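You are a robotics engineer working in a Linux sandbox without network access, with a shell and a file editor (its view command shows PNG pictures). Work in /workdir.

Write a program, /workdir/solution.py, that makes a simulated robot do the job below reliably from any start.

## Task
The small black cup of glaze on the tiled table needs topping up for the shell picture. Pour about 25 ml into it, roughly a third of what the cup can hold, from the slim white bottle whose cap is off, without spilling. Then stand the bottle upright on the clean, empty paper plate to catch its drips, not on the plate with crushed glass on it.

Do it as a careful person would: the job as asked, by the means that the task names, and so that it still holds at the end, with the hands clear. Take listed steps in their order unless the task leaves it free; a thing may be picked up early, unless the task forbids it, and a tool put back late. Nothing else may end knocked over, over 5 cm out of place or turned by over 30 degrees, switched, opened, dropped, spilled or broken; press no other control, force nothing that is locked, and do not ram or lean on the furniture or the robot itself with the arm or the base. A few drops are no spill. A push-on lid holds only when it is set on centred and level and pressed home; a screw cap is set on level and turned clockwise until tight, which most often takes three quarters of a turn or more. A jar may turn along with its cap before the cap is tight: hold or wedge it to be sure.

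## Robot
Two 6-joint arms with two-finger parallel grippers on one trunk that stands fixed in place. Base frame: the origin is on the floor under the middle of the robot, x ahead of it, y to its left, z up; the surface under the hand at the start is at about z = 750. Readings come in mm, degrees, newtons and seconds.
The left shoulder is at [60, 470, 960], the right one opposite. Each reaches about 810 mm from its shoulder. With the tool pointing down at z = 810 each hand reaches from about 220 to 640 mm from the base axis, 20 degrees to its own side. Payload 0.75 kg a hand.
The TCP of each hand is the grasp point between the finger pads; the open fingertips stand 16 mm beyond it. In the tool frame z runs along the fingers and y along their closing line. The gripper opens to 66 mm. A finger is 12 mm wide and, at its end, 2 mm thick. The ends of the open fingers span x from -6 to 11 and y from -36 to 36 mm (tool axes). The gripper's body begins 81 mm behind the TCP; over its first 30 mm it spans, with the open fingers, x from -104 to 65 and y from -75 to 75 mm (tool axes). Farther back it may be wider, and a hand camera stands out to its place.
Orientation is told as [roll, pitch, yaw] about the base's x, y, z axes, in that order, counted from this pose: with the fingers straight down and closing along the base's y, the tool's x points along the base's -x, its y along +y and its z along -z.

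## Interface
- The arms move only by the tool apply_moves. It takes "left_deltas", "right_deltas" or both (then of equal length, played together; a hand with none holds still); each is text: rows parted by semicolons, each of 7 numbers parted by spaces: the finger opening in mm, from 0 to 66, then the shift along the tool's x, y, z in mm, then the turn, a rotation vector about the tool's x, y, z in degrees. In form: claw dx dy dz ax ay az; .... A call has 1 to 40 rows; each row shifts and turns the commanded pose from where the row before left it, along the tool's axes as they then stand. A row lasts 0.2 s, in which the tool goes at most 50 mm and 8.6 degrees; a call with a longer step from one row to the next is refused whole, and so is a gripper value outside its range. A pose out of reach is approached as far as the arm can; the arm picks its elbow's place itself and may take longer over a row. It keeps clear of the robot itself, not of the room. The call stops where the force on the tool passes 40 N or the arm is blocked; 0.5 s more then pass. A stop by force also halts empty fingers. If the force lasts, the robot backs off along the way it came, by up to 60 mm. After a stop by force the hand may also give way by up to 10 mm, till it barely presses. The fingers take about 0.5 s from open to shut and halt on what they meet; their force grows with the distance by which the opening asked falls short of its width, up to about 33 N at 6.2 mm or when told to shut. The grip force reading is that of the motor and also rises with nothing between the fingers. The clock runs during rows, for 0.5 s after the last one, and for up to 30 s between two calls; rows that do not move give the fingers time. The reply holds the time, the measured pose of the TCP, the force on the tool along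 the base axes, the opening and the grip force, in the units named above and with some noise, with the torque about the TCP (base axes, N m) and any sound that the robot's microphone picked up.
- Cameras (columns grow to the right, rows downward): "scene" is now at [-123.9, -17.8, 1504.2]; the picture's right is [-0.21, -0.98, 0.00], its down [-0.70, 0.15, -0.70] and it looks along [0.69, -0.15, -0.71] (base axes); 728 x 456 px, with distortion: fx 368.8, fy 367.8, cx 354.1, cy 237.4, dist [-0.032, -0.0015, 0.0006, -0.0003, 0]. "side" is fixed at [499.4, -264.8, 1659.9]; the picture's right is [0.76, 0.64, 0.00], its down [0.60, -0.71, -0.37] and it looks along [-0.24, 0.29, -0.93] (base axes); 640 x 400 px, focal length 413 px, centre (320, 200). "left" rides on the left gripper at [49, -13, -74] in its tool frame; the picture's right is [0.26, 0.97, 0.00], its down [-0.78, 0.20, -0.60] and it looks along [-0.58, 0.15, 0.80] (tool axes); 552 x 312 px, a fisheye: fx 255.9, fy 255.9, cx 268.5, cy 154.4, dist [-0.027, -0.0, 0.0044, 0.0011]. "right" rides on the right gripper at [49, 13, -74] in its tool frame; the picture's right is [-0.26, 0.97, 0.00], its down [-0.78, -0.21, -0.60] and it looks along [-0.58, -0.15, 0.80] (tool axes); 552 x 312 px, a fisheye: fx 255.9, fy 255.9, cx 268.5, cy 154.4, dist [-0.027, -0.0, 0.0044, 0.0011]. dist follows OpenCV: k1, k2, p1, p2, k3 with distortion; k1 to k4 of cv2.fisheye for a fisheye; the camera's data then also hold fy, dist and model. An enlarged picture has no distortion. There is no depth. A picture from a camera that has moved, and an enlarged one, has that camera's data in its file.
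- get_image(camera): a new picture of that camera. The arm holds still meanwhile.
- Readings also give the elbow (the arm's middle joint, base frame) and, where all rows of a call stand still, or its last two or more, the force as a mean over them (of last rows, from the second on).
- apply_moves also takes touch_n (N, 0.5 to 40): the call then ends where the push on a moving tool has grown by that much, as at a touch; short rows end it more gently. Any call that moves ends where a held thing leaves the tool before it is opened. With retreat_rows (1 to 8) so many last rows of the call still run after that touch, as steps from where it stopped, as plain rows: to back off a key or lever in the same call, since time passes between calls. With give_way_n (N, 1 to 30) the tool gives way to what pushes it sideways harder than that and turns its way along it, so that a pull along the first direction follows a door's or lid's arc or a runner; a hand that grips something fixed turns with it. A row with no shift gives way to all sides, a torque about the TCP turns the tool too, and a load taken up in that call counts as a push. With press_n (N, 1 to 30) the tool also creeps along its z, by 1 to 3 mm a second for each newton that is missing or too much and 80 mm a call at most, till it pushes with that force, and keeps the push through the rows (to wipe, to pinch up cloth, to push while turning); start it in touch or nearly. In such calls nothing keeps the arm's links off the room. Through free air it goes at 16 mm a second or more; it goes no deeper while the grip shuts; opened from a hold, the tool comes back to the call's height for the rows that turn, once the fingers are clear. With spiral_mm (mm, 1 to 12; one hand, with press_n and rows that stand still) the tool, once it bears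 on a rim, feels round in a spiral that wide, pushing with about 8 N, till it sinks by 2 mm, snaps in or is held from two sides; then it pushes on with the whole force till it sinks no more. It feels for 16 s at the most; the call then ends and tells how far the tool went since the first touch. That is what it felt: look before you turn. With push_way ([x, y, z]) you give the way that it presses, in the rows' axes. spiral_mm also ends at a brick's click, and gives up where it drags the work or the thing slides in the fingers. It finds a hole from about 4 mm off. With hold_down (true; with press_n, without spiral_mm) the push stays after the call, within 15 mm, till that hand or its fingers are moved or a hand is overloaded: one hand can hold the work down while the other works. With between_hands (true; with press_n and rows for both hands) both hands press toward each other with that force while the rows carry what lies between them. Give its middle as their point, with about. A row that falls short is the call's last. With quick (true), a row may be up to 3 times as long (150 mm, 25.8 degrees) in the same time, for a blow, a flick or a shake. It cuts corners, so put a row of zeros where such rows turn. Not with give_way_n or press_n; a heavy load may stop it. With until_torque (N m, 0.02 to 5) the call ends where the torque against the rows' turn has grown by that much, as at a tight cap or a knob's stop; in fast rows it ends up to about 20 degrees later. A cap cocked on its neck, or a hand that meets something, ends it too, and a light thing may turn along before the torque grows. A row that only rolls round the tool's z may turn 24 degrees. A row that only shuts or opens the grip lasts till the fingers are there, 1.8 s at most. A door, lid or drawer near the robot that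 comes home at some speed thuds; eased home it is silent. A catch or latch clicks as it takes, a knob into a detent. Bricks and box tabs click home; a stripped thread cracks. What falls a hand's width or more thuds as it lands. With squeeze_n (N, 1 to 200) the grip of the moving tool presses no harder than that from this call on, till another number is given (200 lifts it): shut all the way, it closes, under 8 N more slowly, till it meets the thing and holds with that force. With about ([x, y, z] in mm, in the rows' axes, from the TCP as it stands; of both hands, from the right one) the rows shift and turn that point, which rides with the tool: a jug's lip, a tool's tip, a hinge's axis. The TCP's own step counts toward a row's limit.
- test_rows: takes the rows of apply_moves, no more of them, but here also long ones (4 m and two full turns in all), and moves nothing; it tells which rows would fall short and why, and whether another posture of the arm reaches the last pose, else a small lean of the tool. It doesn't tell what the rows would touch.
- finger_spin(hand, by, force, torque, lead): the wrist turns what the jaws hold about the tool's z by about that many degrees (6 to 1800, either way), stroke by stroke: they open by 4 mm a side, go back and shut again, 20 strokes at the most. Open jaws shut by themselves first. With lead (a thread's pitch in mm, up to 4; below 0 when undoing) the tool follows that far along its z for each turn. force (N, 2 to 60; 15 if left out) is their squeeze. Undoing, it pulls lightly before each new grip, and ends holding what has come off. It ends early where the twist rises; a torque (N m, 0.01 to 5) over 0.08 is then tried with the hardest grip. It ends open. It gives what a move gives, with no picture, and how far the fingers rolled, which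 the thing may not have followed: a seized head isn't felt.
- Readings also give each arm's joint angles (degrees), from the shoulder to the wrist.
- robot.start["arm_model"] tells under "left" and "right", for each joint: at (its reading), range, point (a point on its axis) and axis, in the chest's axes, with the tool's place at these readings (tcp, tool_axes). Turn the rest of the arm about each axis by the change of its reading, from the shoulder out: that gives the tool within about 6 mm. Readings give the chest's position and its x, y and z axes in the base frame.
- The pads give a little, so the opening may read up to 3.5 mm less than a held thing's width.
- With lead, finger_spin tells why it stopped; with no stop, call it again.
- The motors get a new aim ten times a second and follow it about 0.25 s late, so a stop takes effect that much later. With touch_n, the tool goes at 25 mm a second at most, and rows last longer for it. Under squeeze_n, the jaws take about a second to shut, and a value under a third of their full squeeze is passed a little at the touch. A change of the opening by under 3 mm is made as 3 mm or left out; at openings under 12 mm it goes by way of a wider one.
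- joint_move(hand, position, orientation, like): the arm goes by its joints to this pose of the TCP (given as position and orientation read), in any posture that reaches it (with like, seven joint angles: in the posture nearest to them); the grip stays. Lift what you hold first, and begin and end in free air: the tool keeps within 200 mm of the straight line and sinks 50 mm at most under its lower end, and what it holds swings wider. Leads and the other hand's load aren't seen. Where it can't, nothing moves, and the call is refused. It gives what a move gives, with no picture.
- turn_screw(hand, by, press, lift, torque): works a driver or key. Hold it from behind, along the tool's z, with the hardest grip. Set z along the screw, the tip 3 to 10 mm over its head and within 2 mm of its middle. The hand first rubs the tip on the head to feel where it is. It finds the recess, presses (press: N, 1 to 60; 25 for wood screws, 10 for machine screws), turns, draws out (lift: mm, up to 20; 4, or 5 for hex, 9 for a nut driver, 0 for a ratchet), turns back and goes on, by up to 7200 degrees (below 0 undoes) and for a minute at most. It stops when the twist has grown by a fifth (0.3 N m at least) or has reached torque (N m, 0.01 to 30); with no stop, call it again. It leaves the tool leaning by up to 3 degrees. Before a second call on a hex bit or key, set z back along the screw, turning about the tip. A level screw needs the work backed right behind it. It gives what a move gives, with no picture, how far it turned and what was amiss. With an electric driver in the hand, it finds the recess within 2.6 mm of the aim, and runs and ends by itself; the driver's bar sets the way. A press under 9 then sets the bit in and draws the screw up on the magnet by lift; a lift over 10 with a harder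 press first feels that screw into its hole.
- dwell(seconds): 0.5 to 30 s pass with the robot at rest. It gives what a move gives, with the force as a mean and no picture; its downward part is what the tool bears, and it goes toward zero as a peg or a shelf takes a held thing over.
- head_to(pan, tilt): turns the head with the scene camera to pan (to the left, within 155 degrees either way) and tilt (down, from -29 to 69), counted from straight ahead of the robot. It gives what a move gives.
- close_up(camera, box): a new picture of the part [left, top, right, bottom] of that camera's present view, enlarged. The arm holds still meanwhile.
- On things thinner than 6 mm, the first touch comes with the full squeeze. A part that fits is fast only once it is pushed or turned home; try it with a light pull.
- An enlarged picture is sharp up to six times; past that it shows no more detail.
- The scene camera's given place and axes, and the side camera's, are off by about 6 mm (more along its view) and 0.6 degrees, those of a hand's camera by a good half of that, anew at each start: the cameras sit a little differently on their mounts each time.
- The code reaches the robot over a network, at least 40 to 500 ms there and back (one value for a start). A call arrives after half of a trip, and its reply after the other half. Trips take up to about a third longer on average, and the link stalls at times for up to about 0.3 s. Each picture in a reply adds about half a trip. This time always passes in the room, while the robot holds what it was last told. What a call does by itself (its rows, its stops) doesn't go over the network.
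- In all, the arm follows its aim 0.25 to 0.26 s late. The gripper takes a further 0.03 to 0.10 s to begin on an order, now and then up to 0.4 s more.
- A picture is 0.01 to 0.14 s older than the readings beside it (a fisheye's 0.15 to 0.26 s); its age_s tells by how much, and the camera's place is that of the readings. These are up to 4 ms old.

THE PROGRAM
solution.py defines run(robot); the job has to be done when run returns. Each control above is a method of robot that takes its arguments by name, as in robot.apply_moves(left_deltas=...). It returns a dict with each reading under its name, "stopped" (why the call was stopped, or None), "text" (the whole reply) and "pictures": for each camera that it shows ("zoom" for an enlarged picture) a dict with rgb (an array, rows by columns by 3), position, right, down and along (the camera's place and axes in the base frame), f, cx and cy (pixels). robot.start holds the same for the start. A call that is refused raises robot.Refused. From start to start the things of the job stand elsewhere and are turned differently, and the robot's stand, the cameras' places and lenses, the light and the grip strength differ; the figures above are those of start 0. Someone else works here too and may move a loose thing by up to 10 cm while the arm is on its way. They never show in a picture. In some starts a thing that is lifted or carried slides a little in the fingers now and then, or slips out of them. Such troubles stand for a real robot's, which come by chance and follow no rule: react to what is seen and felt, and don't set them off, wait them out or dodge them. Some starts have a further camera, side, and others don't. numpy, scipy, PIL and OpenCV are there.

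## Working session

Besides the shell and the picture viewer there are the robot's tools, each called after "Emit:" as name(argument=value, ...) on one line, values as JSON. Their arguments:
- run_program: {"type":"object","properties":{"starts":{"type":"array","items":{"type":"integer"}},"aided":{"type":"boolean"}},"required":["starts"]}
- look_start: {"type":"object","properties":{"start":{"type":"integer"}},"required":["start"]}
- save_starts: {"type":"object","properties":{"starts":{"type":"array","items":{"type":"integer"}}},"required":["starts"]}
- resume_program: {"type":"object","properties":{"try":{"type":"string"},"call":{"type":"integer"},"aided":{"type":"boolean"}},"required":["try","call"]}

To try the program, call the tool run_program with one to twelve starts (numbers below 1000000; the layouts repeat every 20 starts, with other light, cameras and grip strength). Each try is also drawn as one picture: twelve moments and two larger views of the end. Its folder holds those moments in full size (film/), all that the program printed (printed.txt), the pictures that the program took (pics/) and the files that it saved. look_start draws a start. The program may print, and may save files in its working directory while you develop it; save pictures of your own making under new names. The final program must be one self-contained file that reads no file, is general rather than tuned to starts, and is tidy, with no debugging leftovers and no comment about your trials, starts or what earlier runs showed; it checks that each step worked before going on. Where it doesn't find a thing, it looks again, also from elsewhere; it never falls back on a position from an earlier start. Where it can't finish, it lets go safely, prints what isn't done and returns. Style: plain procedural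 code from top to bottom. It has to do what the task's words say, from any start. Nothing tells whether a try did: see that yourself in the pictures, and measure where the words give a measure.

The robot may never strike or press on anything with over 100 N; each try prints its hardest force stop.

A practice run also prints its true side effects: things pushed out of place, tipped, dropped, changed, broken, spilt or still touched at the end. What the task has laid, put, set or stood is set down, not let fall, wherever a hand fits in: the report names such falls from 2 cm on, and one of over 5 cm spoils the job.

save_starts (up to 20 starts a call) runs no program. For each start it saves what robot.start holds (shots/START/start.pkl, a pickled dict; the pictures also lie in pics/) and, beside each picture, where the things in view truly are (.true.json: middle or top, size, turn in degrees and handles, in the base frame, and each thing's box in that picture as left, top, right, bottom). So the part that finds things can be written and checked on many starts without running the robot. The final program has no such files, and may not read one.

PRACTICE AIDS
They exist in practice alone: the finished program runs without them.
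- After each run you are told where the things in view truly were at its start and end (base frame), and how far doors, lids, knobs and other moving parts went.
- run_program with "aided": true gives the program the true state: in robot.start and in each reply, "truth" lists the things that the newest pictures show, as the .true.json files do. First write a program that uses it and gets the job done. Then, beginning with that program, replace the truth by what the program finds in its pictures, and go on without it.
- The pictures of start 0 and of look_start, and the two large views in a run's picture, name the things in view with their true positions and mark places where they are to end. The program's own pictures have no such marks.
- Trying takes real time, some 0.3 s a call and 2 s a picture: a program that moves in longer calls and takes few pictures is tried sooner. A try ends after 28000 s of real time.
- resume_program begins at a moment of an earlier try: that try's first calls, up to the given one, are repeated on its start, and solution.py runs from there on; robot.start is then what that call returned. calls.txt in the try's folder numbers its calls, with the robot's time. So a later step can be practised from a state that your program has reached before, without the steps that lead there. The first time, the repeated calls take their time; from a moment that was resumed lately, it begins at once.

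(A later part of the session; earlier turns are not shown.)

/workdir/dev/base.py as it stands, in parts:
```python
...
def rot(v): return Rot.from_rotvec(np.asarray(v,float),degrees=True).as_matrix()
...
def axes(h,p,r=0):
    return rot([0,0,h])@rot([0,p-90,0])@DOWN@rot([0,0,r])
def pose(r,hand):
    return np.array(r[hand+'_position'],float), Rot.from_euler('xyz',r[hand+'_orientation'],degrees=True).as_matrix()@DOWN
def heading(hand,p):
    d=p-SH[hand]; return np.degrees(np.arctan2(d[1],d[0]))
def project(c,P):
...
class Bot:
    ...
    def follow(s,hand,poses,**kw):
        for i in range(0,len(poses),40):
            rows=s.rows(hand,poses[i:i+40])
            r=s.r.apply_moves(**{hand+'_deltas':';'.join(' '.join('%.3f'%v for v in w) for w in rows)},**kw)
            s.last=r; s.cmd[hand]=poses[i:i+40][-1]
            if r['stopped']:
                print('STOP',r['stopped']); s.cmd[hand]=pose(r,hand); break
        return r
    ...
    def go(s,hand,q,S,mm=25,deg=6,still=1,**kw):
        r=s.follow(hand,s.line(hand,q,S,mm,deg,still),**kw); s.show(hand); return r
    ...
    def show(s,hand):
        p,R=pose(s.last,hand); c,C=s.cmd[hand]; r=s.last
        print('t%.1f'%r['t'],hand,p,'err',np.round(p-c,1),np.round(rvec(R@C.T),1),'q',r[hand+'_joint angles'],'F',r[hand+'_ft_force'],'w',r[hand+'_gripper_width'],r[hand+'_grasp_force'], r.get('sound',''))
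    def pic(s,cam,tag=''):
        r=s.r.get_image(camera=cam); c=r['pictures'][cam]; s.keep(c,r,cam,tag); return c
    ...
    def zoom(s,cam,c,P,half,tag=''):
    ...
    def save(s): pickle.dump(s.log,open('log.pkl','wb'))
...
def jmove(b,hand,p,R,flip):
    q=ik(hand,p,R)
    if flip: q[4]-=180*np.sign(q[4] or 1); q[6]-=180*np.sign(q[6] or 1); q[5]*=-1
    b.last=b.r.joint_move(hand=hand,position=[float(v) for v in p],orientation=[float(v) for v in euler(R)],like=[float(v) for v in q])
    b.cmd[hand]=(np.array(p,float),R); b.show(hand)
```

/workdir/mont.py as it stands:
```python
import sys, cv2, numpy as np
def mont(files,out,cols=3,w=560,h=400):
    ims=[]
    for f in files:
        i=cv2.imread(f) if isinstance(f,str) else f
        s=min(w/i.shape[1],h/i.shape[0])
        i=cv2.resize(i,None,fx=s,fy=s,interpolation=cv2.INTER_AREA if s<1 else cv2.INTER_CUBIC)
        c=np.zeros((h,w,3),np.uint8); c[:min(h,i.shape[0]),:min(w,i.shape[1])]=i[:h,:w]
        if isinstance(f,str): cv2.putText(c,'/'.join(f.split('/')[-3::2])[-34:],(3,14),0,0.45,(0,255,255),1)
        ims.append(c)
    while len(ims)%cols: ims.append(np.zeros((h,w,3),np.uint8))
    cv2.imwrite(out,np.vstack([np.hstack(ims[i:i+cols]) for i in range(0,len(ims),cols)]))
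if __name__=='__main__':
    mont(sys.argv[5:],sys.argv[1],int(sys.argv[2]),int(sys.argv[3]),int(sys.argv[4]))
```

View /workdir/pics/a.png

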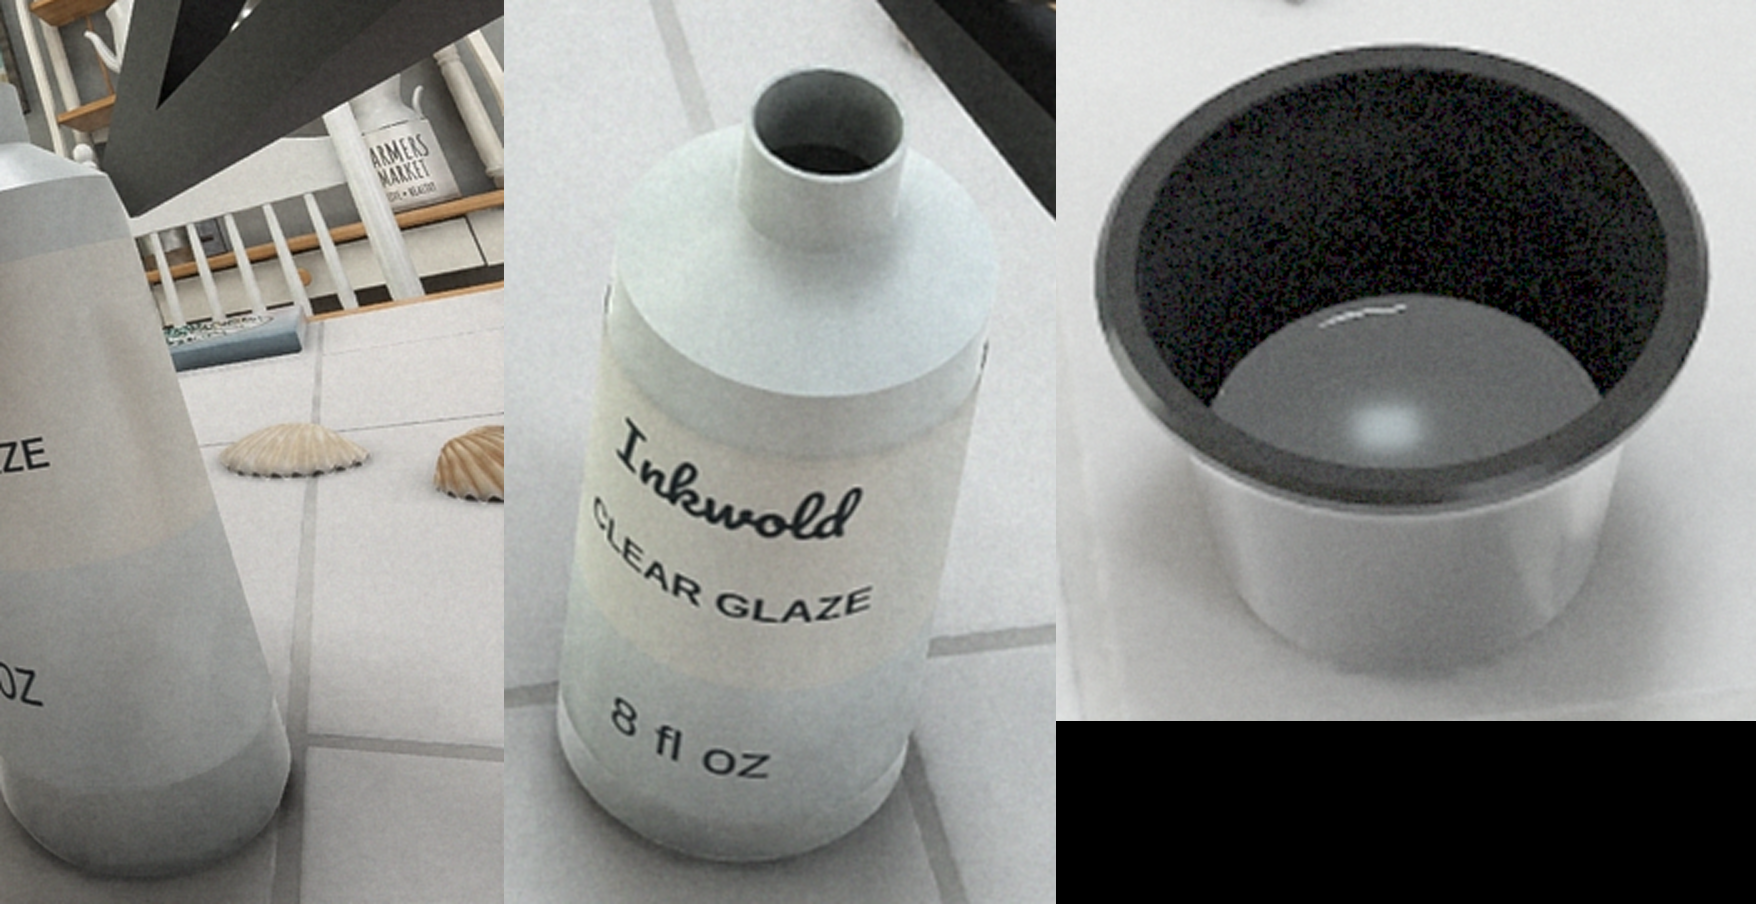

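```bash
cd /workdir; cat > dev/fit.py <<'E'
UP=np.array([0.,0,1])
BOTTLE=dict(wall=[(23,0),(26,4),(26,103),(11,116),(11,131)],sides=[1,2,3],rings=[(25.5,2.5),(26,103),(11,116)],mouth=(10,131))
CUP=dict(wall=[(20,0),(25.5,41),(28,41.5),(28,44)],sides=[0],rings=[(20,0),(28,43)],mouth=(25,44))
def unit(v): return v/np.linalg.norm(v,axis=-1,keepdims=True)
def frames(base,axis,eye):
    d=eye-base; x=unit(d-axis*np.sum(d*axis,-1,keepdims=True))
    return np.stack([x,np.cross(axis,x),axis+0*x],-2)
def outline(shape,base,axis,eye,gap,ids=False):
    e=frames(base,axis,eye)@(eye-base); wall=np.array(shape['wall'],float); pts=[];tan=[];who=[]
    for i in shape['sides']:
        (r0,h0),(r1,h1)=wall[i:i+2]; c=(r0+(r1-r0)*(e[2]-h0)/(h1-h0))/e[0]
        if abs(c)<0.9:
            n=max(2,int(np.hypot(r1-r0,h1-h0)/gap)); t=(np.arange(n)[:,None]+.5)/n
            for s in(-1,1):
                a,b=[np.array([r*c,s*r*np.sqrt(1-c*c),h]) for r,h in wall[i:i+2]]
                pts.append(a+t*(b-a)); tan.append(unit(b-a)+0*t); who+=[('side',i)]*n
    top=shape['mouth'] if e[2]>wall[-1,1] else wall[-1]
    for j,(r,h) in enumerate([*shape['rings'],top]):
        n=int(2*np.pi*r/gap); a=(np.arange(n)+.5)*2*np.pi/n
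        pts.append(np.c_[r*np.cos(a),r*np.sin(a),h+0*a]); tan.append(np.c_[-np.sin(a),np.cos(a),0*a]); who+=[('ring',j)]*n
    pts,tan=np.vstack(pts),np.vstack(tan)
    ray=pts[:,None]+unit(e-pts)[:,None]*np.arange(2,80,2.)[:,None]
    inside=np.hypot(ray[...,0],ray[...,1])<np.interp(ray[...,2],wall[:,1],wall[:,0],0,0)-0.3
    keep=~inside.any(1)
    if ids: return pts[keep],tan[keep],[w for w,k in zip(who,keep) if k]
    return pts[keep],tan[keep]
def drawn(view,pts,base,axis):
    return project(view,base[...,None,:]+pts@frames(base,axis,view['position']))
def normals(view,pts,tan,base,axis):
    u=drawn(view,pts,base,axis); t=unit(drawn(view,pts+0.2*tan,base,axis)-u)
    return u,t[...,::-1]*[1,-1]
def px_per_mm(view,p): return view['f']/np.linalg.norm(p-view['position'])
def tones(view):
    im=view['rgb'].astype(np.float32); y=im.mean(2,keepdims=True)
    return y+1.5*cv2.GaussianBlur(im-y,(0,0),1.0)
def edge_maps(view,k):
    im=cv2.resize(tones(view),None,fx=k,fy=k,interpolation=cv2.INTER_AREA)
    im=cv2.GaussianBlur(im,(0,0),0.7)
    gx,gy=cv2.Scharr(im,-1,1,0)/32,cv2.Scharr(im,-1,0,1)/32
    mag=np.sqrt((gx*gx+gy*gy).mean(2)); floor=max(0.3,1.2*np.percentile(mag,30))
    y,x=np.mgrid[-4:5,-4:5]; out=[]
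    for a in np.arange(12)*np.pi/12:
        c,s=float(np.cos(a)),float(np.sin(a))
        K=np.exp(-(x*c+y*s)**2/0.5-(y*c-x*s)**2/8); K/=K.sum()
        g=np.sqrt((cv2.filter2D(gx*c+gy*s,-1,K)**2).mean(2))
        out.append((g/(cv2.filter2D(mag,-1,K)+floor))**3)
    return np.array(out)
def match(view,maps,k,pts,tan,bases,axs):
    out=[]; H,W=maps.shape[1:]
    for i in range(0,len(bases),4000):
        u,n=normals(view,pts,tan,bases[i:i+4000],axs[i:i+4000])
        b=np.round(np.arctan2(n[...,1],n[...,0])*12/np.pi).astype(int)%12
        x,y=np.floor((u+.5)*k).astype(int).transpose(2,0,1)
        ok=(x>=0)&(x<W)&(y>=0)&(y<H)
        out.append(np.where(ok,maps[b,y*ok,x*ok],0.15).mean(1))
    return np.concatenate(out)
def widen(maps,r):
    K=cv2.getStructuringElement(cv2.MORPH_ELLIPSE,(2*r+1,2*r+1))
    return np.array([cv2.GaussianBlur(cv2.dilate(m,K),(0,0),0.3+0.4*r) for m in maps])
def search(view,shape,base,axis,shift,lean,n=12000):
    rng=np.random.default_rng(0); mid=shape['wall'][-1][1]/2; c=base+mid*axis
    k=min(1,0.9/px_per_mm(view,c)); maps=edge_maps(view,k)
    pts,tan=outline(shape,base,axis,view['position'],5)
    C,A=c[None],axis[None]; shift=np.ones(3)*shift; lean=np.radians(lean)
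    for r,part,m in((2,1,n),(1,.2,n//3),(0,.07,n//4),(0,.03,n//6)):
        i=rng.integers(len(C),size=m)
        C=np.vstack([C,C[i]+rng.uniform(-1,1,(m,3))*shift*part]); A=np.vstack([A,unit(A[i]+rng.uniform(-1,1,(m,3))*lean*part)])
        s=match(view,widen(maps,r),k,pts,tan,C-mid*A,A); best=np.argsort(-s)[:40]; C,A=C[best],A[best]
    return C[0]-mid*A[0],A[0],s[best[0]]
def find_edges(im,u,n,reach):
    d=np.arange(-reach-1,reach+1.01,0.5); t=n[:,::-1]*[1,-1]
    P=(u[:,None,None]+d[None,:,None,None]*n[:,None,None]+np.arange(-3,4.)[:,None]*t[:,None,None]).astype(np.float32)
    prof=cv2.remap(im,P.reshape(len(u),-1,2),None,cv2.INTER_LINEAR,borderMode=cv2.BORDER_REPLICATE).reshape(len(u),len(d),7,-1).mean(2)
    g=np.sqrt(((prof[:,2:]-prof[:,:-2])**2).mean(2)); d=d[1:-1]
    peak=(g[:,1:-1]>=g[:,2:])&(g[:,1:-1]>g[:,:-2])
    s=peak*g[:,1:-1]/(g[:,1:-1]+2.5)*np.exp(-0.5*(d[1:-1]/reach)**2)
    j=s.argmax(1)+1; i=np.arange(len(u)); a,b,c=g[i,j-1],g[i,j],g[i,j+1]
    off=d[j]+np.clip(0.25*(a-c)/(a-2*b+c-1e-6),-.25,.25)
    inside=(u>2).all(1)&(u<np.array(im.shape[1::-1])-3).all(1)
    return off,peak.any(1)*inside*b**2/(b**2+1.5**2)
def refine(view,shape,base,axis,shift=20,lean=10):
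    mid=shape['wall'][-1][1]/2; c0=base+mid*axis; ppm=px_per_mm(view,c0)
    im=cv2.GaussianBlur(tones(view),(0,0),0.8)
    side=frames(base,axis,view['position'])[:2]; sigma=np.r_[np.ones(3)*shift,np.radians([lean,lean])]
    def at(x):
        a=unit(axis+(x*sigma)[3:]@side); return c0+(x*sigma)[:3]-mid*a,a
    x=np.zeros(5)
    for reach in(2.5,2,1.5,1.2,1,1,1):
        pts,tan=outline(shape,*at(x),view['position'],2)
        u,n=normals(view,pts,tan,*at(x))
        off,w=find_edges(im,u,n,max(2,round(reach*ppm)))
        J=np.stack([np.sum((drawn(view,pts,*at(x+1e-3*e))-u)*n,1)*1e3 for e in np.eye(5)],1)
        dx=np.zeros(5); scale=max(0.5,0.25*reach*ppm)
        for _ in range(6):
            v=w/(1+((off-J@dx)/scale)**2)**2
            dx=np.linalg.solve(J.T@(J*v[:,None])+np.eye(5),J.T@(v*off)-x)
        x=x+dx
    return (*at(x),float(np.mean(v)))
E
cat > dev/util.py <<'E'
import sys; sys.path.insert(0,'/workdir')
exec(open('/workdir/dev/base.py').read()); exec(open('/workdir/dev/fit.py').read())
from mont import mont
import time
np.set_printoptions(precision=2,suppress=True,linewidth=200)
def overlay(view,shape,base,axis,im=None,col=(0,0,255),z=2,crop=True,txt=''):
    pts,tan=outline(shape,base,axis,view['position'],3); u=drawn(view,pts,base,axis)
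    im=cv2.resize(np.ascontiguousarray(view['rgb'][...,::-1]),None,fx=z,fy=z,interpolation=cv2.INTER_CUBIC)
    u=(u+.5)*z-.5
    for p in u: cv2.circle(im,(int(round(p[0])),int(round(p[1]))),1,col,-1)
    if crop:
        a=np.maximum(u.min(0)-30,0).astype(int); b=(u.max(0)+30).astype(int); c=im[a[1]:b[1],a[0]:b[0]]
        if c.size: im=c.copy()
    if txt: cv2.putText(im,txt,(3,22),0,0.7,(0,160,0),2)
    return im
def log(run): return pickle.load(open(f'/workdir/runs/{run}/log.pkl','rb'))
E
cat > dev/t2.py <<'E'
exec(open('/workdir/dev/util.py').read())
L=log('004_start0'); ims=[]
for i,sh in[(5,BOTTLE),(6,BOTTLE),(7,BOTTLE),(8,BOTTLE),(9,BOTTLE),(10,BOTTLE),(3,CUP),(4,CUP)]:
    e=L[i]; v=e['c']; t=np.array(e['truth']['glaze bottle' if sh is BOTTLE else 'black cup']['centre'],float); t[2]=750
    t0=time.time(); b,a,s=search(v,sh,t,UP,28,9); t1=time.time()
    b2,a2,q=refine(v,sh,b,a)
    print(i,e['cam'],b-t,np.degrees(a[:2]),'%.2f'%s,'|',b2-t,np.degrees(a2[:2]),'%.2f'%q,'%.1fs %.2fs'%(t1-t0,time.time()-t1))
    ims.append(overlay(v,sh,b2,a2))
mont(ims,'/workdir/pics/a.png',4,420,560)
E
python3 dev/t2.py
```

```text
5 scene [-5.16 -3.63  5.87] [-0.69  0.99] 0.51 | [-6.99 -2.98  5.29] [0.67 0.35] 0.48 0.6s 0.05s
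6 right [  5.15 -21.63   2.59] [ 3.21 -0.56] 0.44 | [  8.32 -21.23   2.66] [ 1.38 -1.04] 0.43 0.8s 0.05s
7 right [  8.78 -21.19   2.71] [ 0.96 -0.65] 0.52 | [  8.27 -21.1    2.86] [ 1.18 -1.11] 0.55 0.6s 0.06s
8 scene [-3.01 -4.25  4.17] [-1.02  0.92] 0.51 | [-8.09 -2.38  7.77] [-0.27  0.74] 0.44 0.7s 0.05s
9 right [ 13.01 -16.73   3.26] [-0.7  -2.17] 0.44 | [  8.54 -19.2    2.92] [ 1.17 -1.33] 0.43 0.8s 0.05s
10 scene [ 30.83 -17.69 -25.9 ] [-3.57  3.14] 0.50 | [ 23.13 -14.46 -20.08] [-2.76  2.45] 0.34 0.6s 0.04s
3 left [-1.22  6.3  34.05] [-1.92  1.83] 0.80 | [-2.25  7.37 34.25] [-0.88  1.16] 0.37 0.4s 0.04s
4 scene [-28.42   0.11  31.59] [-5.49  0.2 ] 0.74 | [-22.57  -2.03  24.67] [-5.31  2.19] 0.29 0.4s 0.04s
```

View /workdir/pics/a.png

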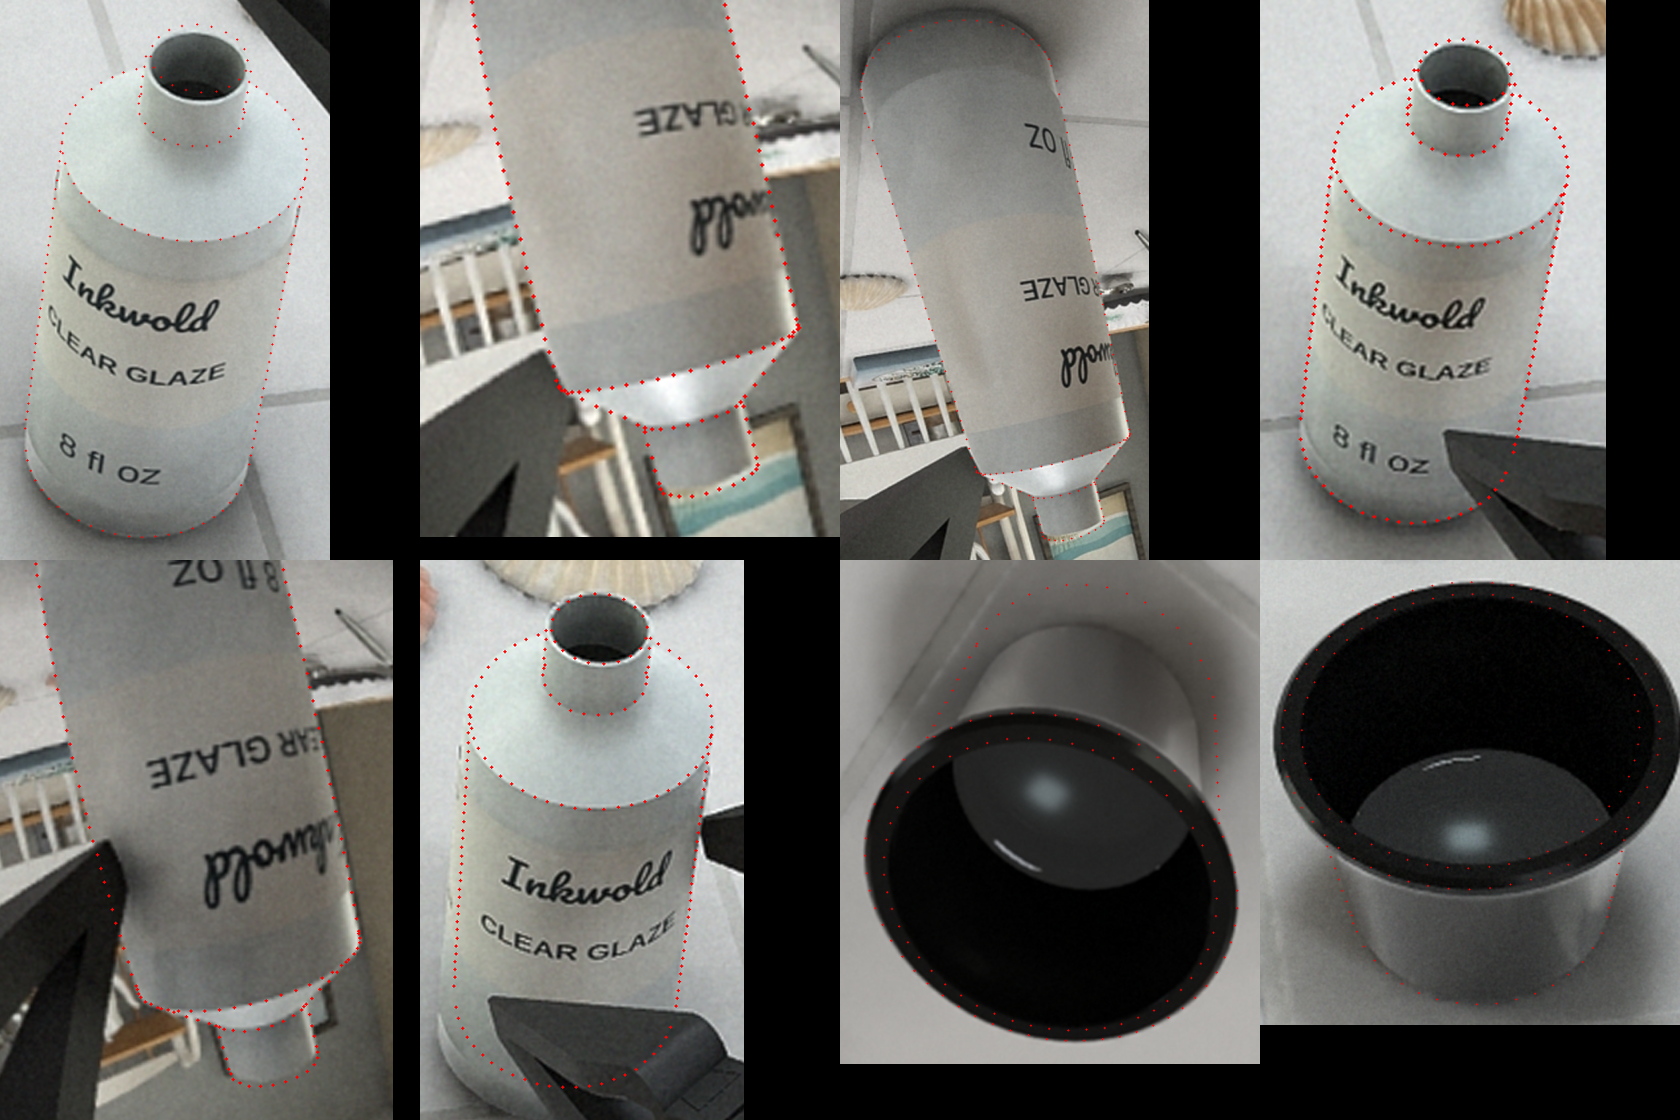

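```bash
cd /workdir; cat > dev/e3.py <<'E'
def run(robot):
    b=Bot(robot)
    try: work(b,robot)
    finally: b.save()
def tr(b,n='glaze bottle'):
    for t in b.last['truth']:
        if t['name']==n: return t
def align(a,b):
    v=np.cross(a,b); return rot(unit(v+1e-12)*np.degrees(np.arctan2(np.linalg.norm(v),a@b)))
def nudge(b,hand,q,S,**kw):
    p,R=pose(b.last,hand); c,C=b.cmd[hand]
    return b.go(hand,c+q-p,S@R.T@C,still=2,**kw)
def work(b,robot):
    robot.head_to(pan=0,tilt=52)
    b.go('left',[330,450,1060],axes(-20,90),mm=40)
    b.go('right',[330,-400,1060],axes(0,90),mm=40)
    jmove(b,'right',np.array([420,-450,1030.]),axes(3,0),True)
    sc=b.pic('scene','full')
    r=robot.close_up(camera='scene',box=[200,130,500,320]); b.keep(r['pictures']['zoom'],r,'scene','wide')
    T={n:np.array(t['centre']) for n,t in b.truth.items()}
    B,C,P=T['glaze bottle'],T['black cup'],T['clean paper plate']
    b.zoom('scene',sc,C,140,'cup'); b.zoom('scene',sc,B,150,'bottle'); b.zoom('scene',sc,P,230,'plate')
    if 'side' in robot.start['pictures']:
        sd=robot.start['pictures']['side']; b.zoom('side',sd,C,100,'cup'); b.zoom('side',sd,B,130,'bottle')
    PH=20; GH=84
    g=np.array([B[0],B[1],750+GH]); h=heading('right',B); R0=R=axes(h,PH)
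    b.go('right',g-60*R[:,2]+[0,0,70],axes(h,15))
    b.go('right',g-60*R[:,2],R,still=2)
    base,axis=B*[1,1,0]+[0,0,750],UP
    for i,back in enumerate([50,50,25,-4,-4,None]):
        rc=b.pic('right','pre')
        if i==0:
            b.zoom('right',rc,B,90,'pre')
            base,axis,s=search(rc,BOTTLE,base,axis,35,9,30000)
        else: base,axis,s=search(rc,BOTTLE,base,axis,10,4,6000)
        base,axis,q=refine(rc,BOTTLE,base,axis)
        p,Rm=pose(b.last,'right')
        print('fit',np.round(base-[*tr(b)['centre'][:2],750],1),np.round(np.degrees(axis[:2]),1),'%.2f %.2f'%(s,q),'in tool',np.round(Rm.T@(base+GH*axis-p),1),np.round(Rm.T@axis,3),tr(b)['centre'])
        if back is None: break
        R=align(UP,axis)@R0
        nudge(b,'right',base+GH*axis-back*R[:,2],R,mm=10)
    b.claw['right']=0
    b.follow('right',[b.cmd['right']]*3,squeeze_n=200); b.show('right')
    def inhand(base,axis,tag):
        rc=b.pic('right',tag); base,axis,s=search(rc,BOTTLE,base,axis,10,6,6000); base,axis,q=refine(rc,BOTTLE,base,axis); p,Rm=pose(b.last,'right')
        print(tag,'%.2f %.2f'%(s,q),'in tool',np.round(Rm.T@(base+GH*axis-p),1),np.round(Rm.T@axis,3),tr(b))
        return Rm.T@(base-p),Rm.T@axis
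    hb,ha=inhand(base,axis,'shut')
    b.go('right',b.cmd['right'][0]+[0,0,90],b.cmd['right'][1],mm=10,still=2)
    p,Rm=pose(b.last,'right'); inhand(p+Rm@hb,Rm@ha,'lifted')
E
cat dev/base.py dev/fit.py dev/e3.py > solution.py
```

```text
(no output)
```

Emit:
run_program(starts=[0,1,2,3,4,5,6,7,8,9,10,11], aided=true)

```text
start 0: the program ran to its end; ended at 38 s after 29 calls; force stops 0; side effects: glaze bottle is still touched; picture: runs/005_start0/film.png
truly, at the start (base frame, mm): glaze bottle middle [452.0, -227.0, 815.0], turned -124.0 degrees; black cup middle [492.0, -83.0, 772.0], turned -71.0 degrees; clean paper plate middle [393.0, 147.0, 758.0], turned -93.0 degrees; glaze bottle cap middle [480.0, -400.0, 757.0], turned -90.0 degrees
truly, at the end (base frame, mm): glaze bottle middle [450.0, -228.0, 888.0], turned -124.0 degrees; black cup middle [492.0, -83.0, 772.0], turned -71.0 degrees; clean paper plate middle [393.0, 147.0, 758.0], turned -93.0 degrees; brown cockle shell middle [595.0, -310.0, 757.0], turned -40.0 degrees; glaze bottle cap middle [480.0, -400.0, 757.0], turned -90.0 degrees; pink scallop shell middle [625.0, -170.0, 756.0], turned -75.0 degrees; white scallop shell middle [640.0, -245.0, 756.0], turned -120.0 degrees; whelk shell middle [599.0, -402.0, 762.0], turned -115.0 degrees; auger shell middle [666.0, -348.0, 757.0], turned -70.0 degrees; water bowl middle [410.0, 495.0, 776.0], turned -90.0 degrees; teaspoon middle [665.0, -65.0, 757.0], turned 60.0 degrees; black brush middle [645.0, 2.0, 755.0], turned 49.0 degrees; sand dollar middle [650.0, -465.0, 754.0], turned -90.0 degrees; red brush middle [515.0, 515.0, 755.0], turned -78.0 degrees; dried starfish middle [606.0, -543.0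, 755.0], turned -80.0 degrees; rinse glass middle [620.0, 515.0, 796.0], turned -90.0 degrees
 -5.9] w 65.9 0.1 
t18.0 right [ 399.7 -258.7  920.4] err [-4.4 -2.  -4.1] [-0.3  0.6 -0.2] q [32.1, 6.4, 0.0, 151.0, 0.7, -51.7, -0.3] F [-7.5, -7.5, 3.7] w 65.9 0.0 
t19.9 right [ 400.5 -259.3  850.7] err [-3.6 -2.6 -3.8] [-0.6  0.8 -0.1] q [31.9, 21.3, 0.0, 149.2, 0.3, -59.5, -0.2] F [-6.0, -2.0, 9.2] w 65.9 0.1 
fit [  3.8 -21.7   5.3] [8.  0.4] 0.45 0.30 in tool [-11.1 -25.6  63.1] [-0.968 -0.068 -0.241] [452.0, -227.0, 815.0]
t23.7 right [ 425.8 -272.3  848.5] err [ -8.1  -2.2 -16.5] [-1.   2.3  0.3] q [24.3, 17.5, 0.0, 144.1, -12.5, -43.5, 9.3] F [-2.9, -0.2, -13.7] w 65.9 0.1 
fit [  7.5 -16.6   4.1] [ 3.3 -1.1] 0.42 0.39 in tool [-13.    2.   46.5] [-0.897  0.029 -0.442] [452.0, -227.0, 815.0]
t25.7 right [ 434.2 -268.4  872.1] err [ 0.6 -0.4 -1.3] [-0.3  0.6 -0.1] q [25.1, 17.7, 0.0, 144.7, -8.7, -52.1, 5.3] F [4.9, 0.7, 7.2] w 65.9 0.1 
fit [  6.  -18.4   3.3] [ 3.2 -0. ] 0.33 0.27 in tool [20.2  3.3 46.3] [-0.952  0.012 -0.305] [452.0, -227.0, 815.0]
t28.1 right [ 440.4 -260.6  844.1] err [-2.3 -3.2 -4. ] [-0.   0.6 -0.2] q [26.2, 23.5, 0.0, 141.8, -7.4, -52.7, 4.1] F [-7.6, -5.3, 5.8] w 65.9 0.1 
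fit [  5.6 -17.8   3. ] [ 3.1 -0.6] 0.40 0.39 in tool [-3.4  0.9 27.1] [-0.938 -0.004 -0.347] [452.0, -227.0, 815.0]
t30.5 right [ 464.4 -243.2  836.3] err [-3.2 -2.7 -3.1] [-0.5  0.8 -0.2] q [27.2, 27.2, 0.0, 135.4, -6.4, -49.9, 4.1] F [-8.4, -5.3, 7.1] w 65.9 0.0 
fit [  5.9 -15.2   3.8] [ 3.  -1.4] 0.38 0.40 in tool [-0.3  0.3 -2.7] [-0.934 -0.016 -0.357] [452.0, -227.0, 815.0]
t32.2 right [ 464.4 -240.5  833.6] err [-4.2 -1.  -5.6] [-0.6  0.9  0.4] q [27.0, 28.3, 0.0, 135.1, -7.5, -51.6, 5.2] F [-7.8, -2.5, 8.7] w 65.9 0.2 
fit [  5.4 -15.4   3.5] [ 3.  -1.4] 0.40 0.36 in tool [-2.  -1.9 -5.5] [-0.939 -0.002 -0.344] [452.0, -227.0, 815.0]
t34.2 right [ 465.5 -241.2  833.9] err [-3.1 -1.7 -5.3] [-0.4  0.8 -0.2] q [27.1, 28.5, 0.0, 135.0, -6.8, -51.9, 5.1] F [-3.8, -2.6, 8.7] w 48.3 32.9 
shut 0.38 0.36 in tool [-1.7  2.2 -5.5] [-0.939  0.013 -0.344] {'name': 'glaze bottle', 'centre': [451.0, -225.0, 816.0], 'size': [52.0, 52.0, 131.0], 'yaw': -124.0, 'tilt': 1, 'foot_top_z': [750.0, 881.0]}
t37.9 right [ 462.9 -241.7  906.2] err [ -5.7  -2.2 -23. ] [-1.4  2.5 -0.1] q [27.3, 12.2, 0.0, 135.8, -9.2, -34.5, 8.4] F [1.1, -0.1, -15.2] w 48.3 32.3 
lifted 0.37 0.39 in tool [-2.4  1.6 -5.4] [-0.938  0.014 -0.346] {'name': 'glaze bottle', 'centre': [450.0, -228.0, 888.0], 'size': [52.0, 52.0, 131.0], 'yaw': -124.0, 'tilt': 2, 'foot_top_z': [821.0, 954.0]}

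start 1: the program ran to its end; ended at 37 s after 29 calls; force stops 0; side effects: glaze bottle is still touched; picture: runs/005_start1/film.png
truly, at the start (base frame, mm): glaze bottle middle [390.0, -173.0, 815.0], turned 70.0 degrees; black cup middle [510.0, -34.0, 772.0], turned 38.0 degrees; clean paper plate middle [393.0, 244.0, 758.0], turned 91.0 degrees
truly, at the end (base frame, mm): glaze bottle middle [386.0, -172.0, 890.0], turned 71.0 degrees; black cup middle [510.0, -34.0, 772.0], turned 38.0 degrees; clean paper plate middle [393.0, 244.0, 758.0], turned 91.0 degrees; glaze bottle cap middle [480.0, -350.0, 757.0], turned -90.0 degrees; brown cockle shell middle [595.0, -260.0, 757.0], turned -40.0 degrees; pink scallop shell middle [625.0, -120.0, 756.0], turned -75.0 degrees; white scallop shell middle [640.0, -195.0, 756.0], turned -120.0 degrees; water bowl middle [410.0, 545.0, 776.0], turned -90.0 degrees; whelk shell middle [599.0, -352.0, 762.0], turned -115.0 degrees; auger shell middle [666.0, -298.0, 757.0], turned -70.0 degrees; teaspoon middle [665.0, -15.0, 757.0], turned 60.0 degrees; red brush middle [515.0, 565.0, 755.0], turned -78.0 degrees; black brush middle [645.0, 52.0, 755.0], turned 49.0 degrees; sand dollar middle [650.0, -415.0, 754.0], turned -90.0 degrees; spare glue stick middle [566.0, 330.0, 755.0], turned 0.0 degrees; sponge middle [622.0, 435.0, 766.0]
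0.2] F [13.8, 0.2, -6.1] w 65.9 0.1 
t17.8 right [ 345.6 -214.   921.8] err [-2.5 -3.3 -2.7] [-0.4  0.6 -0.2] q [42.0, 4.1, 0.0, 154.3, 0.2, -52.7, 0.0] F [-7.7, -8.7, 4.9] w 65.9 0.0 
t19.6 right [ 345.5 -213.5  851.5] err [-2.6 -2.8 -3. ] [-0.5  0.7 -0.2] q [42.1, 20.4, 0.0, 152.5, 0.3, -62.0, 0.0] F [-2.9, -5.6, 10.5] w 65.9 0.0 
fit [-4.  -3.1  7.1] [0.2 2.9] 0.50 0.38 in tool [-11.    3.9  58.1] [-0.946  0.038 -0.322] [390.0, -173.0, 815.0]
t23.1 right [ 349.3 -204.2  848. ] err [ -4.7  -4.7 -14.8] [-1.5  1.7 -0.3] q [43.8, 19.5, 0.0, 150.2, 2.9, -56.1, -2.9] F [-2.8, -4.4, -15.1] w 65.9 0.1 
fit [ 0.2 -0.4  8.2] [-1.2  2.4] 0.47 0.41 in tool [-15.3  -0.5  50.1] [-0.922  0.009 -0.387] [390.0, -173.0, 815.0]
t25.0 right [ 352.9 -201.4  857.7] err [ -5.   -5.5 -16.9] [-1.8  2.2 -0.1] q [43.6, 18.9, 0.0, 150.0, 2.5, -57.7, -3.3] F [-2.0, -2.7, -11.7] w 65.9 0.1 
fit [-3.5 -2.7  7.1] [-0.1  2.7] 0.44 0.37 in tool [-0.6  0.1 47.7] [-0.942 -0.009 -0.334] [390.0, -173.0, 815.0]
t27.2 right [ 371.1 -184.4  863.5] err [-2.7 -2.8 -3.7] [-0.4  0.3  0.3] q [43.4, 20.4, 0.0, 145.4, 2.2, -56.4, -3.0] F [-9.9, -6.6, 6.0] w 65.9 0.0 
fit [-0.5 -2.6  7.4] [-1.   2.7] 0.38 0.32 in tool [14.  -1.2 27.4] [-0.949  0.007 -0.314] [390.0, -173.0, 815.0]
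t29.5 right [ 389.8 -169.3  839.8] err [-3.9 -2.9 -3.7] [-0.1  0.3  0.2] q [43.4, 26.5, 0.0, 139.5, 2.8, -55.1, -3.4] F [-7.6, -8.8, 8.1] w 65.9 0.0 
fit [-3.7 -2.3  7. ] [-0.5  2.4] 0.42 0.41 in tool [ 0.6  0.8 -4.9] [-0.942 -0.007 -0.336] [390.0, -173.0, 815.0]
t31.2 right [ 389.1 -169.7  836.6] err [-3.2 -3.2 -6.7] [-0.7  0.7 -0. ] q [43.4, 26.5, 0.0, 139.4, 2.9, -54.0, -3.2] F [-5.3, -5.6, 1.7] w 65.9 0.1 
fit [-3.6 -1.9  6.9] [-0.5  2.2] 0.44 0.38 in tool [-2.6  0.6 -5.2] [-0.935 -0.004 -0.355] [390.0, -173.0, 815.0]
t33.1 right [ 389.9 -168.9  836.6] err [-2.4 -2.4 -6.7] [-0.8  0.7 -0.1] q [43.5, 26.5, 0.0, 139.2, 3.0, -53.7, -3.3] F [-4.2, -3.9, 1.6] w 48.6 33.3 
shut 0.41 0.39 in tool [-2.4  4.2 -6.3] [-0.935  0.006 -0.354] {'name': 'glaze bottle', 'centre': [388.0, -170.0, 816.0], 'size': [52.0, 52.0, 131.0], 'yaw': 71.0, 'tilt': 1, 'foot_top_z': [750.0, 882.0]}
t36.8 right [ 388.  -169.5  911. ] err [ -4.3  -3.  -22.3] [-1.9  2.2  0. ] q [43.5, 8.9, 0.0, 139.5, 4.0, -34.6, -4.6] F [0.5, -0.8, -15.5] w 48.7 32.5 
lifted 0.38 0.38 in tool [-2.   4.4 -6.3] [-0.935  0.004 -0.354] {'name': 'glaze bottle', 'centre': [386.0, -172.0, 890.0], 'size': [52.0, 52.0, 131.0], 'yaw': 71.0, 'tilt': 2, 'foot_top_z': [823.0, 956.0]}

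start 2: the program ran to its end; ended at 42 s after 29 calls; force stops 0; side effects: glaze bottle is still touched; picture: runs/005_start2/film.png
truly, at the start (base frame, mm): glaze bottle middle [409.0, -234.0, 815.0], turned -61.0 degrees; black cup middle [560.0, -73.0, 772.0], turned -156.0 degrees; clean paper plate middle [449.0, 113.0, 758.0], turned -94.0 degrees; spare glue stick middle [616.0, 280.0, 755.0], turned 0.0 degrees; black brush middle [695.0, 2.0, 755.0], turned 49.0 degrees; aqua glass bag middle [715.0, 143.0, 764.0]
truly, at the end (base frame, mm): glaze bottle middle [411.0, -239.0, 891.0], turned -62.0 degrees; black cup middle [560.0, -73.0, 772.0], turned -156.0 degrees; clean paper plate middle [449.0, 113.0, 758.0], turned -94.0 degrees; glaze bottle cap middle [530.0, -400.0, 757.0], turned -90.0 degrees; brown cockle shell middle [645.0, -310.0, 757.0], turned -40.0 degrees; pink scallop shell middle [675.0, -170.0, 756.0], turned -75.0 degrees; white scallop shell middle [690.0, -245.0, 756.0], turned -120.0 degrees; water bowl middle [460.0, 495.0, 776.0], turned -90.0 degrees; whelk shell middle [649.0, -402.0, 762.0], turned -115.0 degrees; auger shell middle [716.0, -348.0, 757.0], turned -70.0 degrees; red brush middle [565.0, 515.0, 755.0], turned -78.0 degrees; teaspoon middle [715.0, -65.0, 757.0], turned 60.0 degrees; sand dollar middle [700.0, -465.0, 754.0], turned -90.0 degrees; black brush middle [695.0, 2.0, 755.0], turned 49.0 degrees; dried starfish middle [656.0, -543.0, 755.0], turned -80.0 degrees; sanding block middle [150.0, 744.0, 815.0], turned -90.0 degrees
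1.5, -5.4] w 65.9 0.2 
t19.5 right [ 361.6 -266.9  922.8] err [-0.7 -1.3 -1.7] [-0.3  0.3 -0.3] q [34.2, 1.8, 0.0, 158.3, 0.5, -54.7, -0.3] F [0.4, -1.0, 9.0] w 65.9 0.0 
t21.4 right [ 359.2 -267.1  851.9] err [-3.1 -1.5 -2.6] [-0.5  0.9  0.1] q [34.0, 19.6, 0.0, 156.9, -0.2, -65.5, 0.1] F [-7.1, -2.5, 9.0] w 65.9 0.1 
fit [  3.5 -13.3  22.8] [-2.9 -0. ] 0.50 0.31 in tool [-23.  -11.2  46.5] [-0.917  0.03  -0.397] [409.0, -234.0, 815.0]
t25.5 right [ 368.3 -274.7  862.6] err [ -3.3  -2.6 -11.8] [-0.9  1.9  0.2] q [30.9, 18.5, 0.0, 156.9, -2.9, -66.7, -1.3] F [0.2, 0.4, -9.0] w 65.9 0.0 
fit [12.2 -5.  25.6] [-3.7 -3. ] 0.43 0.24 in tool [-15.1  -0.6  54.9] [-0.917 -0.031 -0.397] [409.0, -234.0, 815.0]
t27.9 right [ 375.3 -270.2  876.3] err [-3.9 -2.3 -8. ] [-0.9  1.2  0.1] q [30.8, 18.5, 0.0, 156.1, -3.2, -69.8, 0.3] F [-5.8, -1.1, 2.5] w 65.9 0.1 
fit [  8.3 -10.7  22.8] [-3.1 -1.2] 0.40 0.30 in tool [ 7.7 -1.1 47.8] [-0.951  0.014 -0.308] [409.0, -234.0, 815.0]
t30.4 right [ 393.2 -258.9  867.2] err [-3.5 -1.5 -4.7] [-0.2  0.8  0.1] q [30.8, 20.7, 0.0, 151.5, -3.4, -66.2, 0.0] F [-8.2, -3.7, 4.5] w 65.9 0.1 
fit [  2.2 -13.4  19.8] [-2.1 -0.3] 0.43 0.31 in tool [ 7.8  0.8 21.6] [-0.952  0.008 -0.307] [409.0, -234.0, 815.0]
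t33.2 right [ 410.9 -247.   853.7] err [-3.9 -2.7 -3.5] [-0.1  0.5 -0.2] q [31.5, 23.7, 0.0, 146.6, -2.3, -62.3, -0.6] F [-7.3, -6.0, 7.3] w 65.9 0.0 
fit [ -0.6 -12.4  18. ] [-2.1 -0.9] 0.42 0.38 in tool [ 3.2  2.5 -4.3] [-0.939 -0.009 -0.344] [409.0, -234.0, 815.0]
t35.3 right [ 409.6 -246.2  849.3] err [-2.8 -3.2 -4.9] [-0.8  0.6  0. ] q [31.6, 24.6, 0.0, 146.5, -2.5, -62.9, -0.6] F [-4.0, -4.3, 9.9] w 65.9 0.1 
fit [ -0.6 -12.4  18. ] [-2.4 -1. ] 0.45 0.37 in tool [-1.   1.2 -5.5] [-0.935 -0.007 -0.354] [409.0, -234.0, 815.0]
t37.6 right [ 409.8 -245.3  849.6] err [-2.6 -2.3 -4.6] [-0.7  0.6 -0.1] q [31.7, 24.6, 0.0, 146.4, -2.3, -62.9, -0.6] F [-3.6, -3.0, 4.5] w 48.5 33.3 
shut 0.45 0.33 in tool [ 0.  -2.  -6.6] [-0.935 -0.019 -0.354] {'name': 'glaze bottle', 'centre': [410.0, -236.0, 816.0], 'size': [52.0, 52.0, 131.0], 'yaw': -61.0, 'tilt': 1, 'foot_top_z': [750.0, 882.0]}
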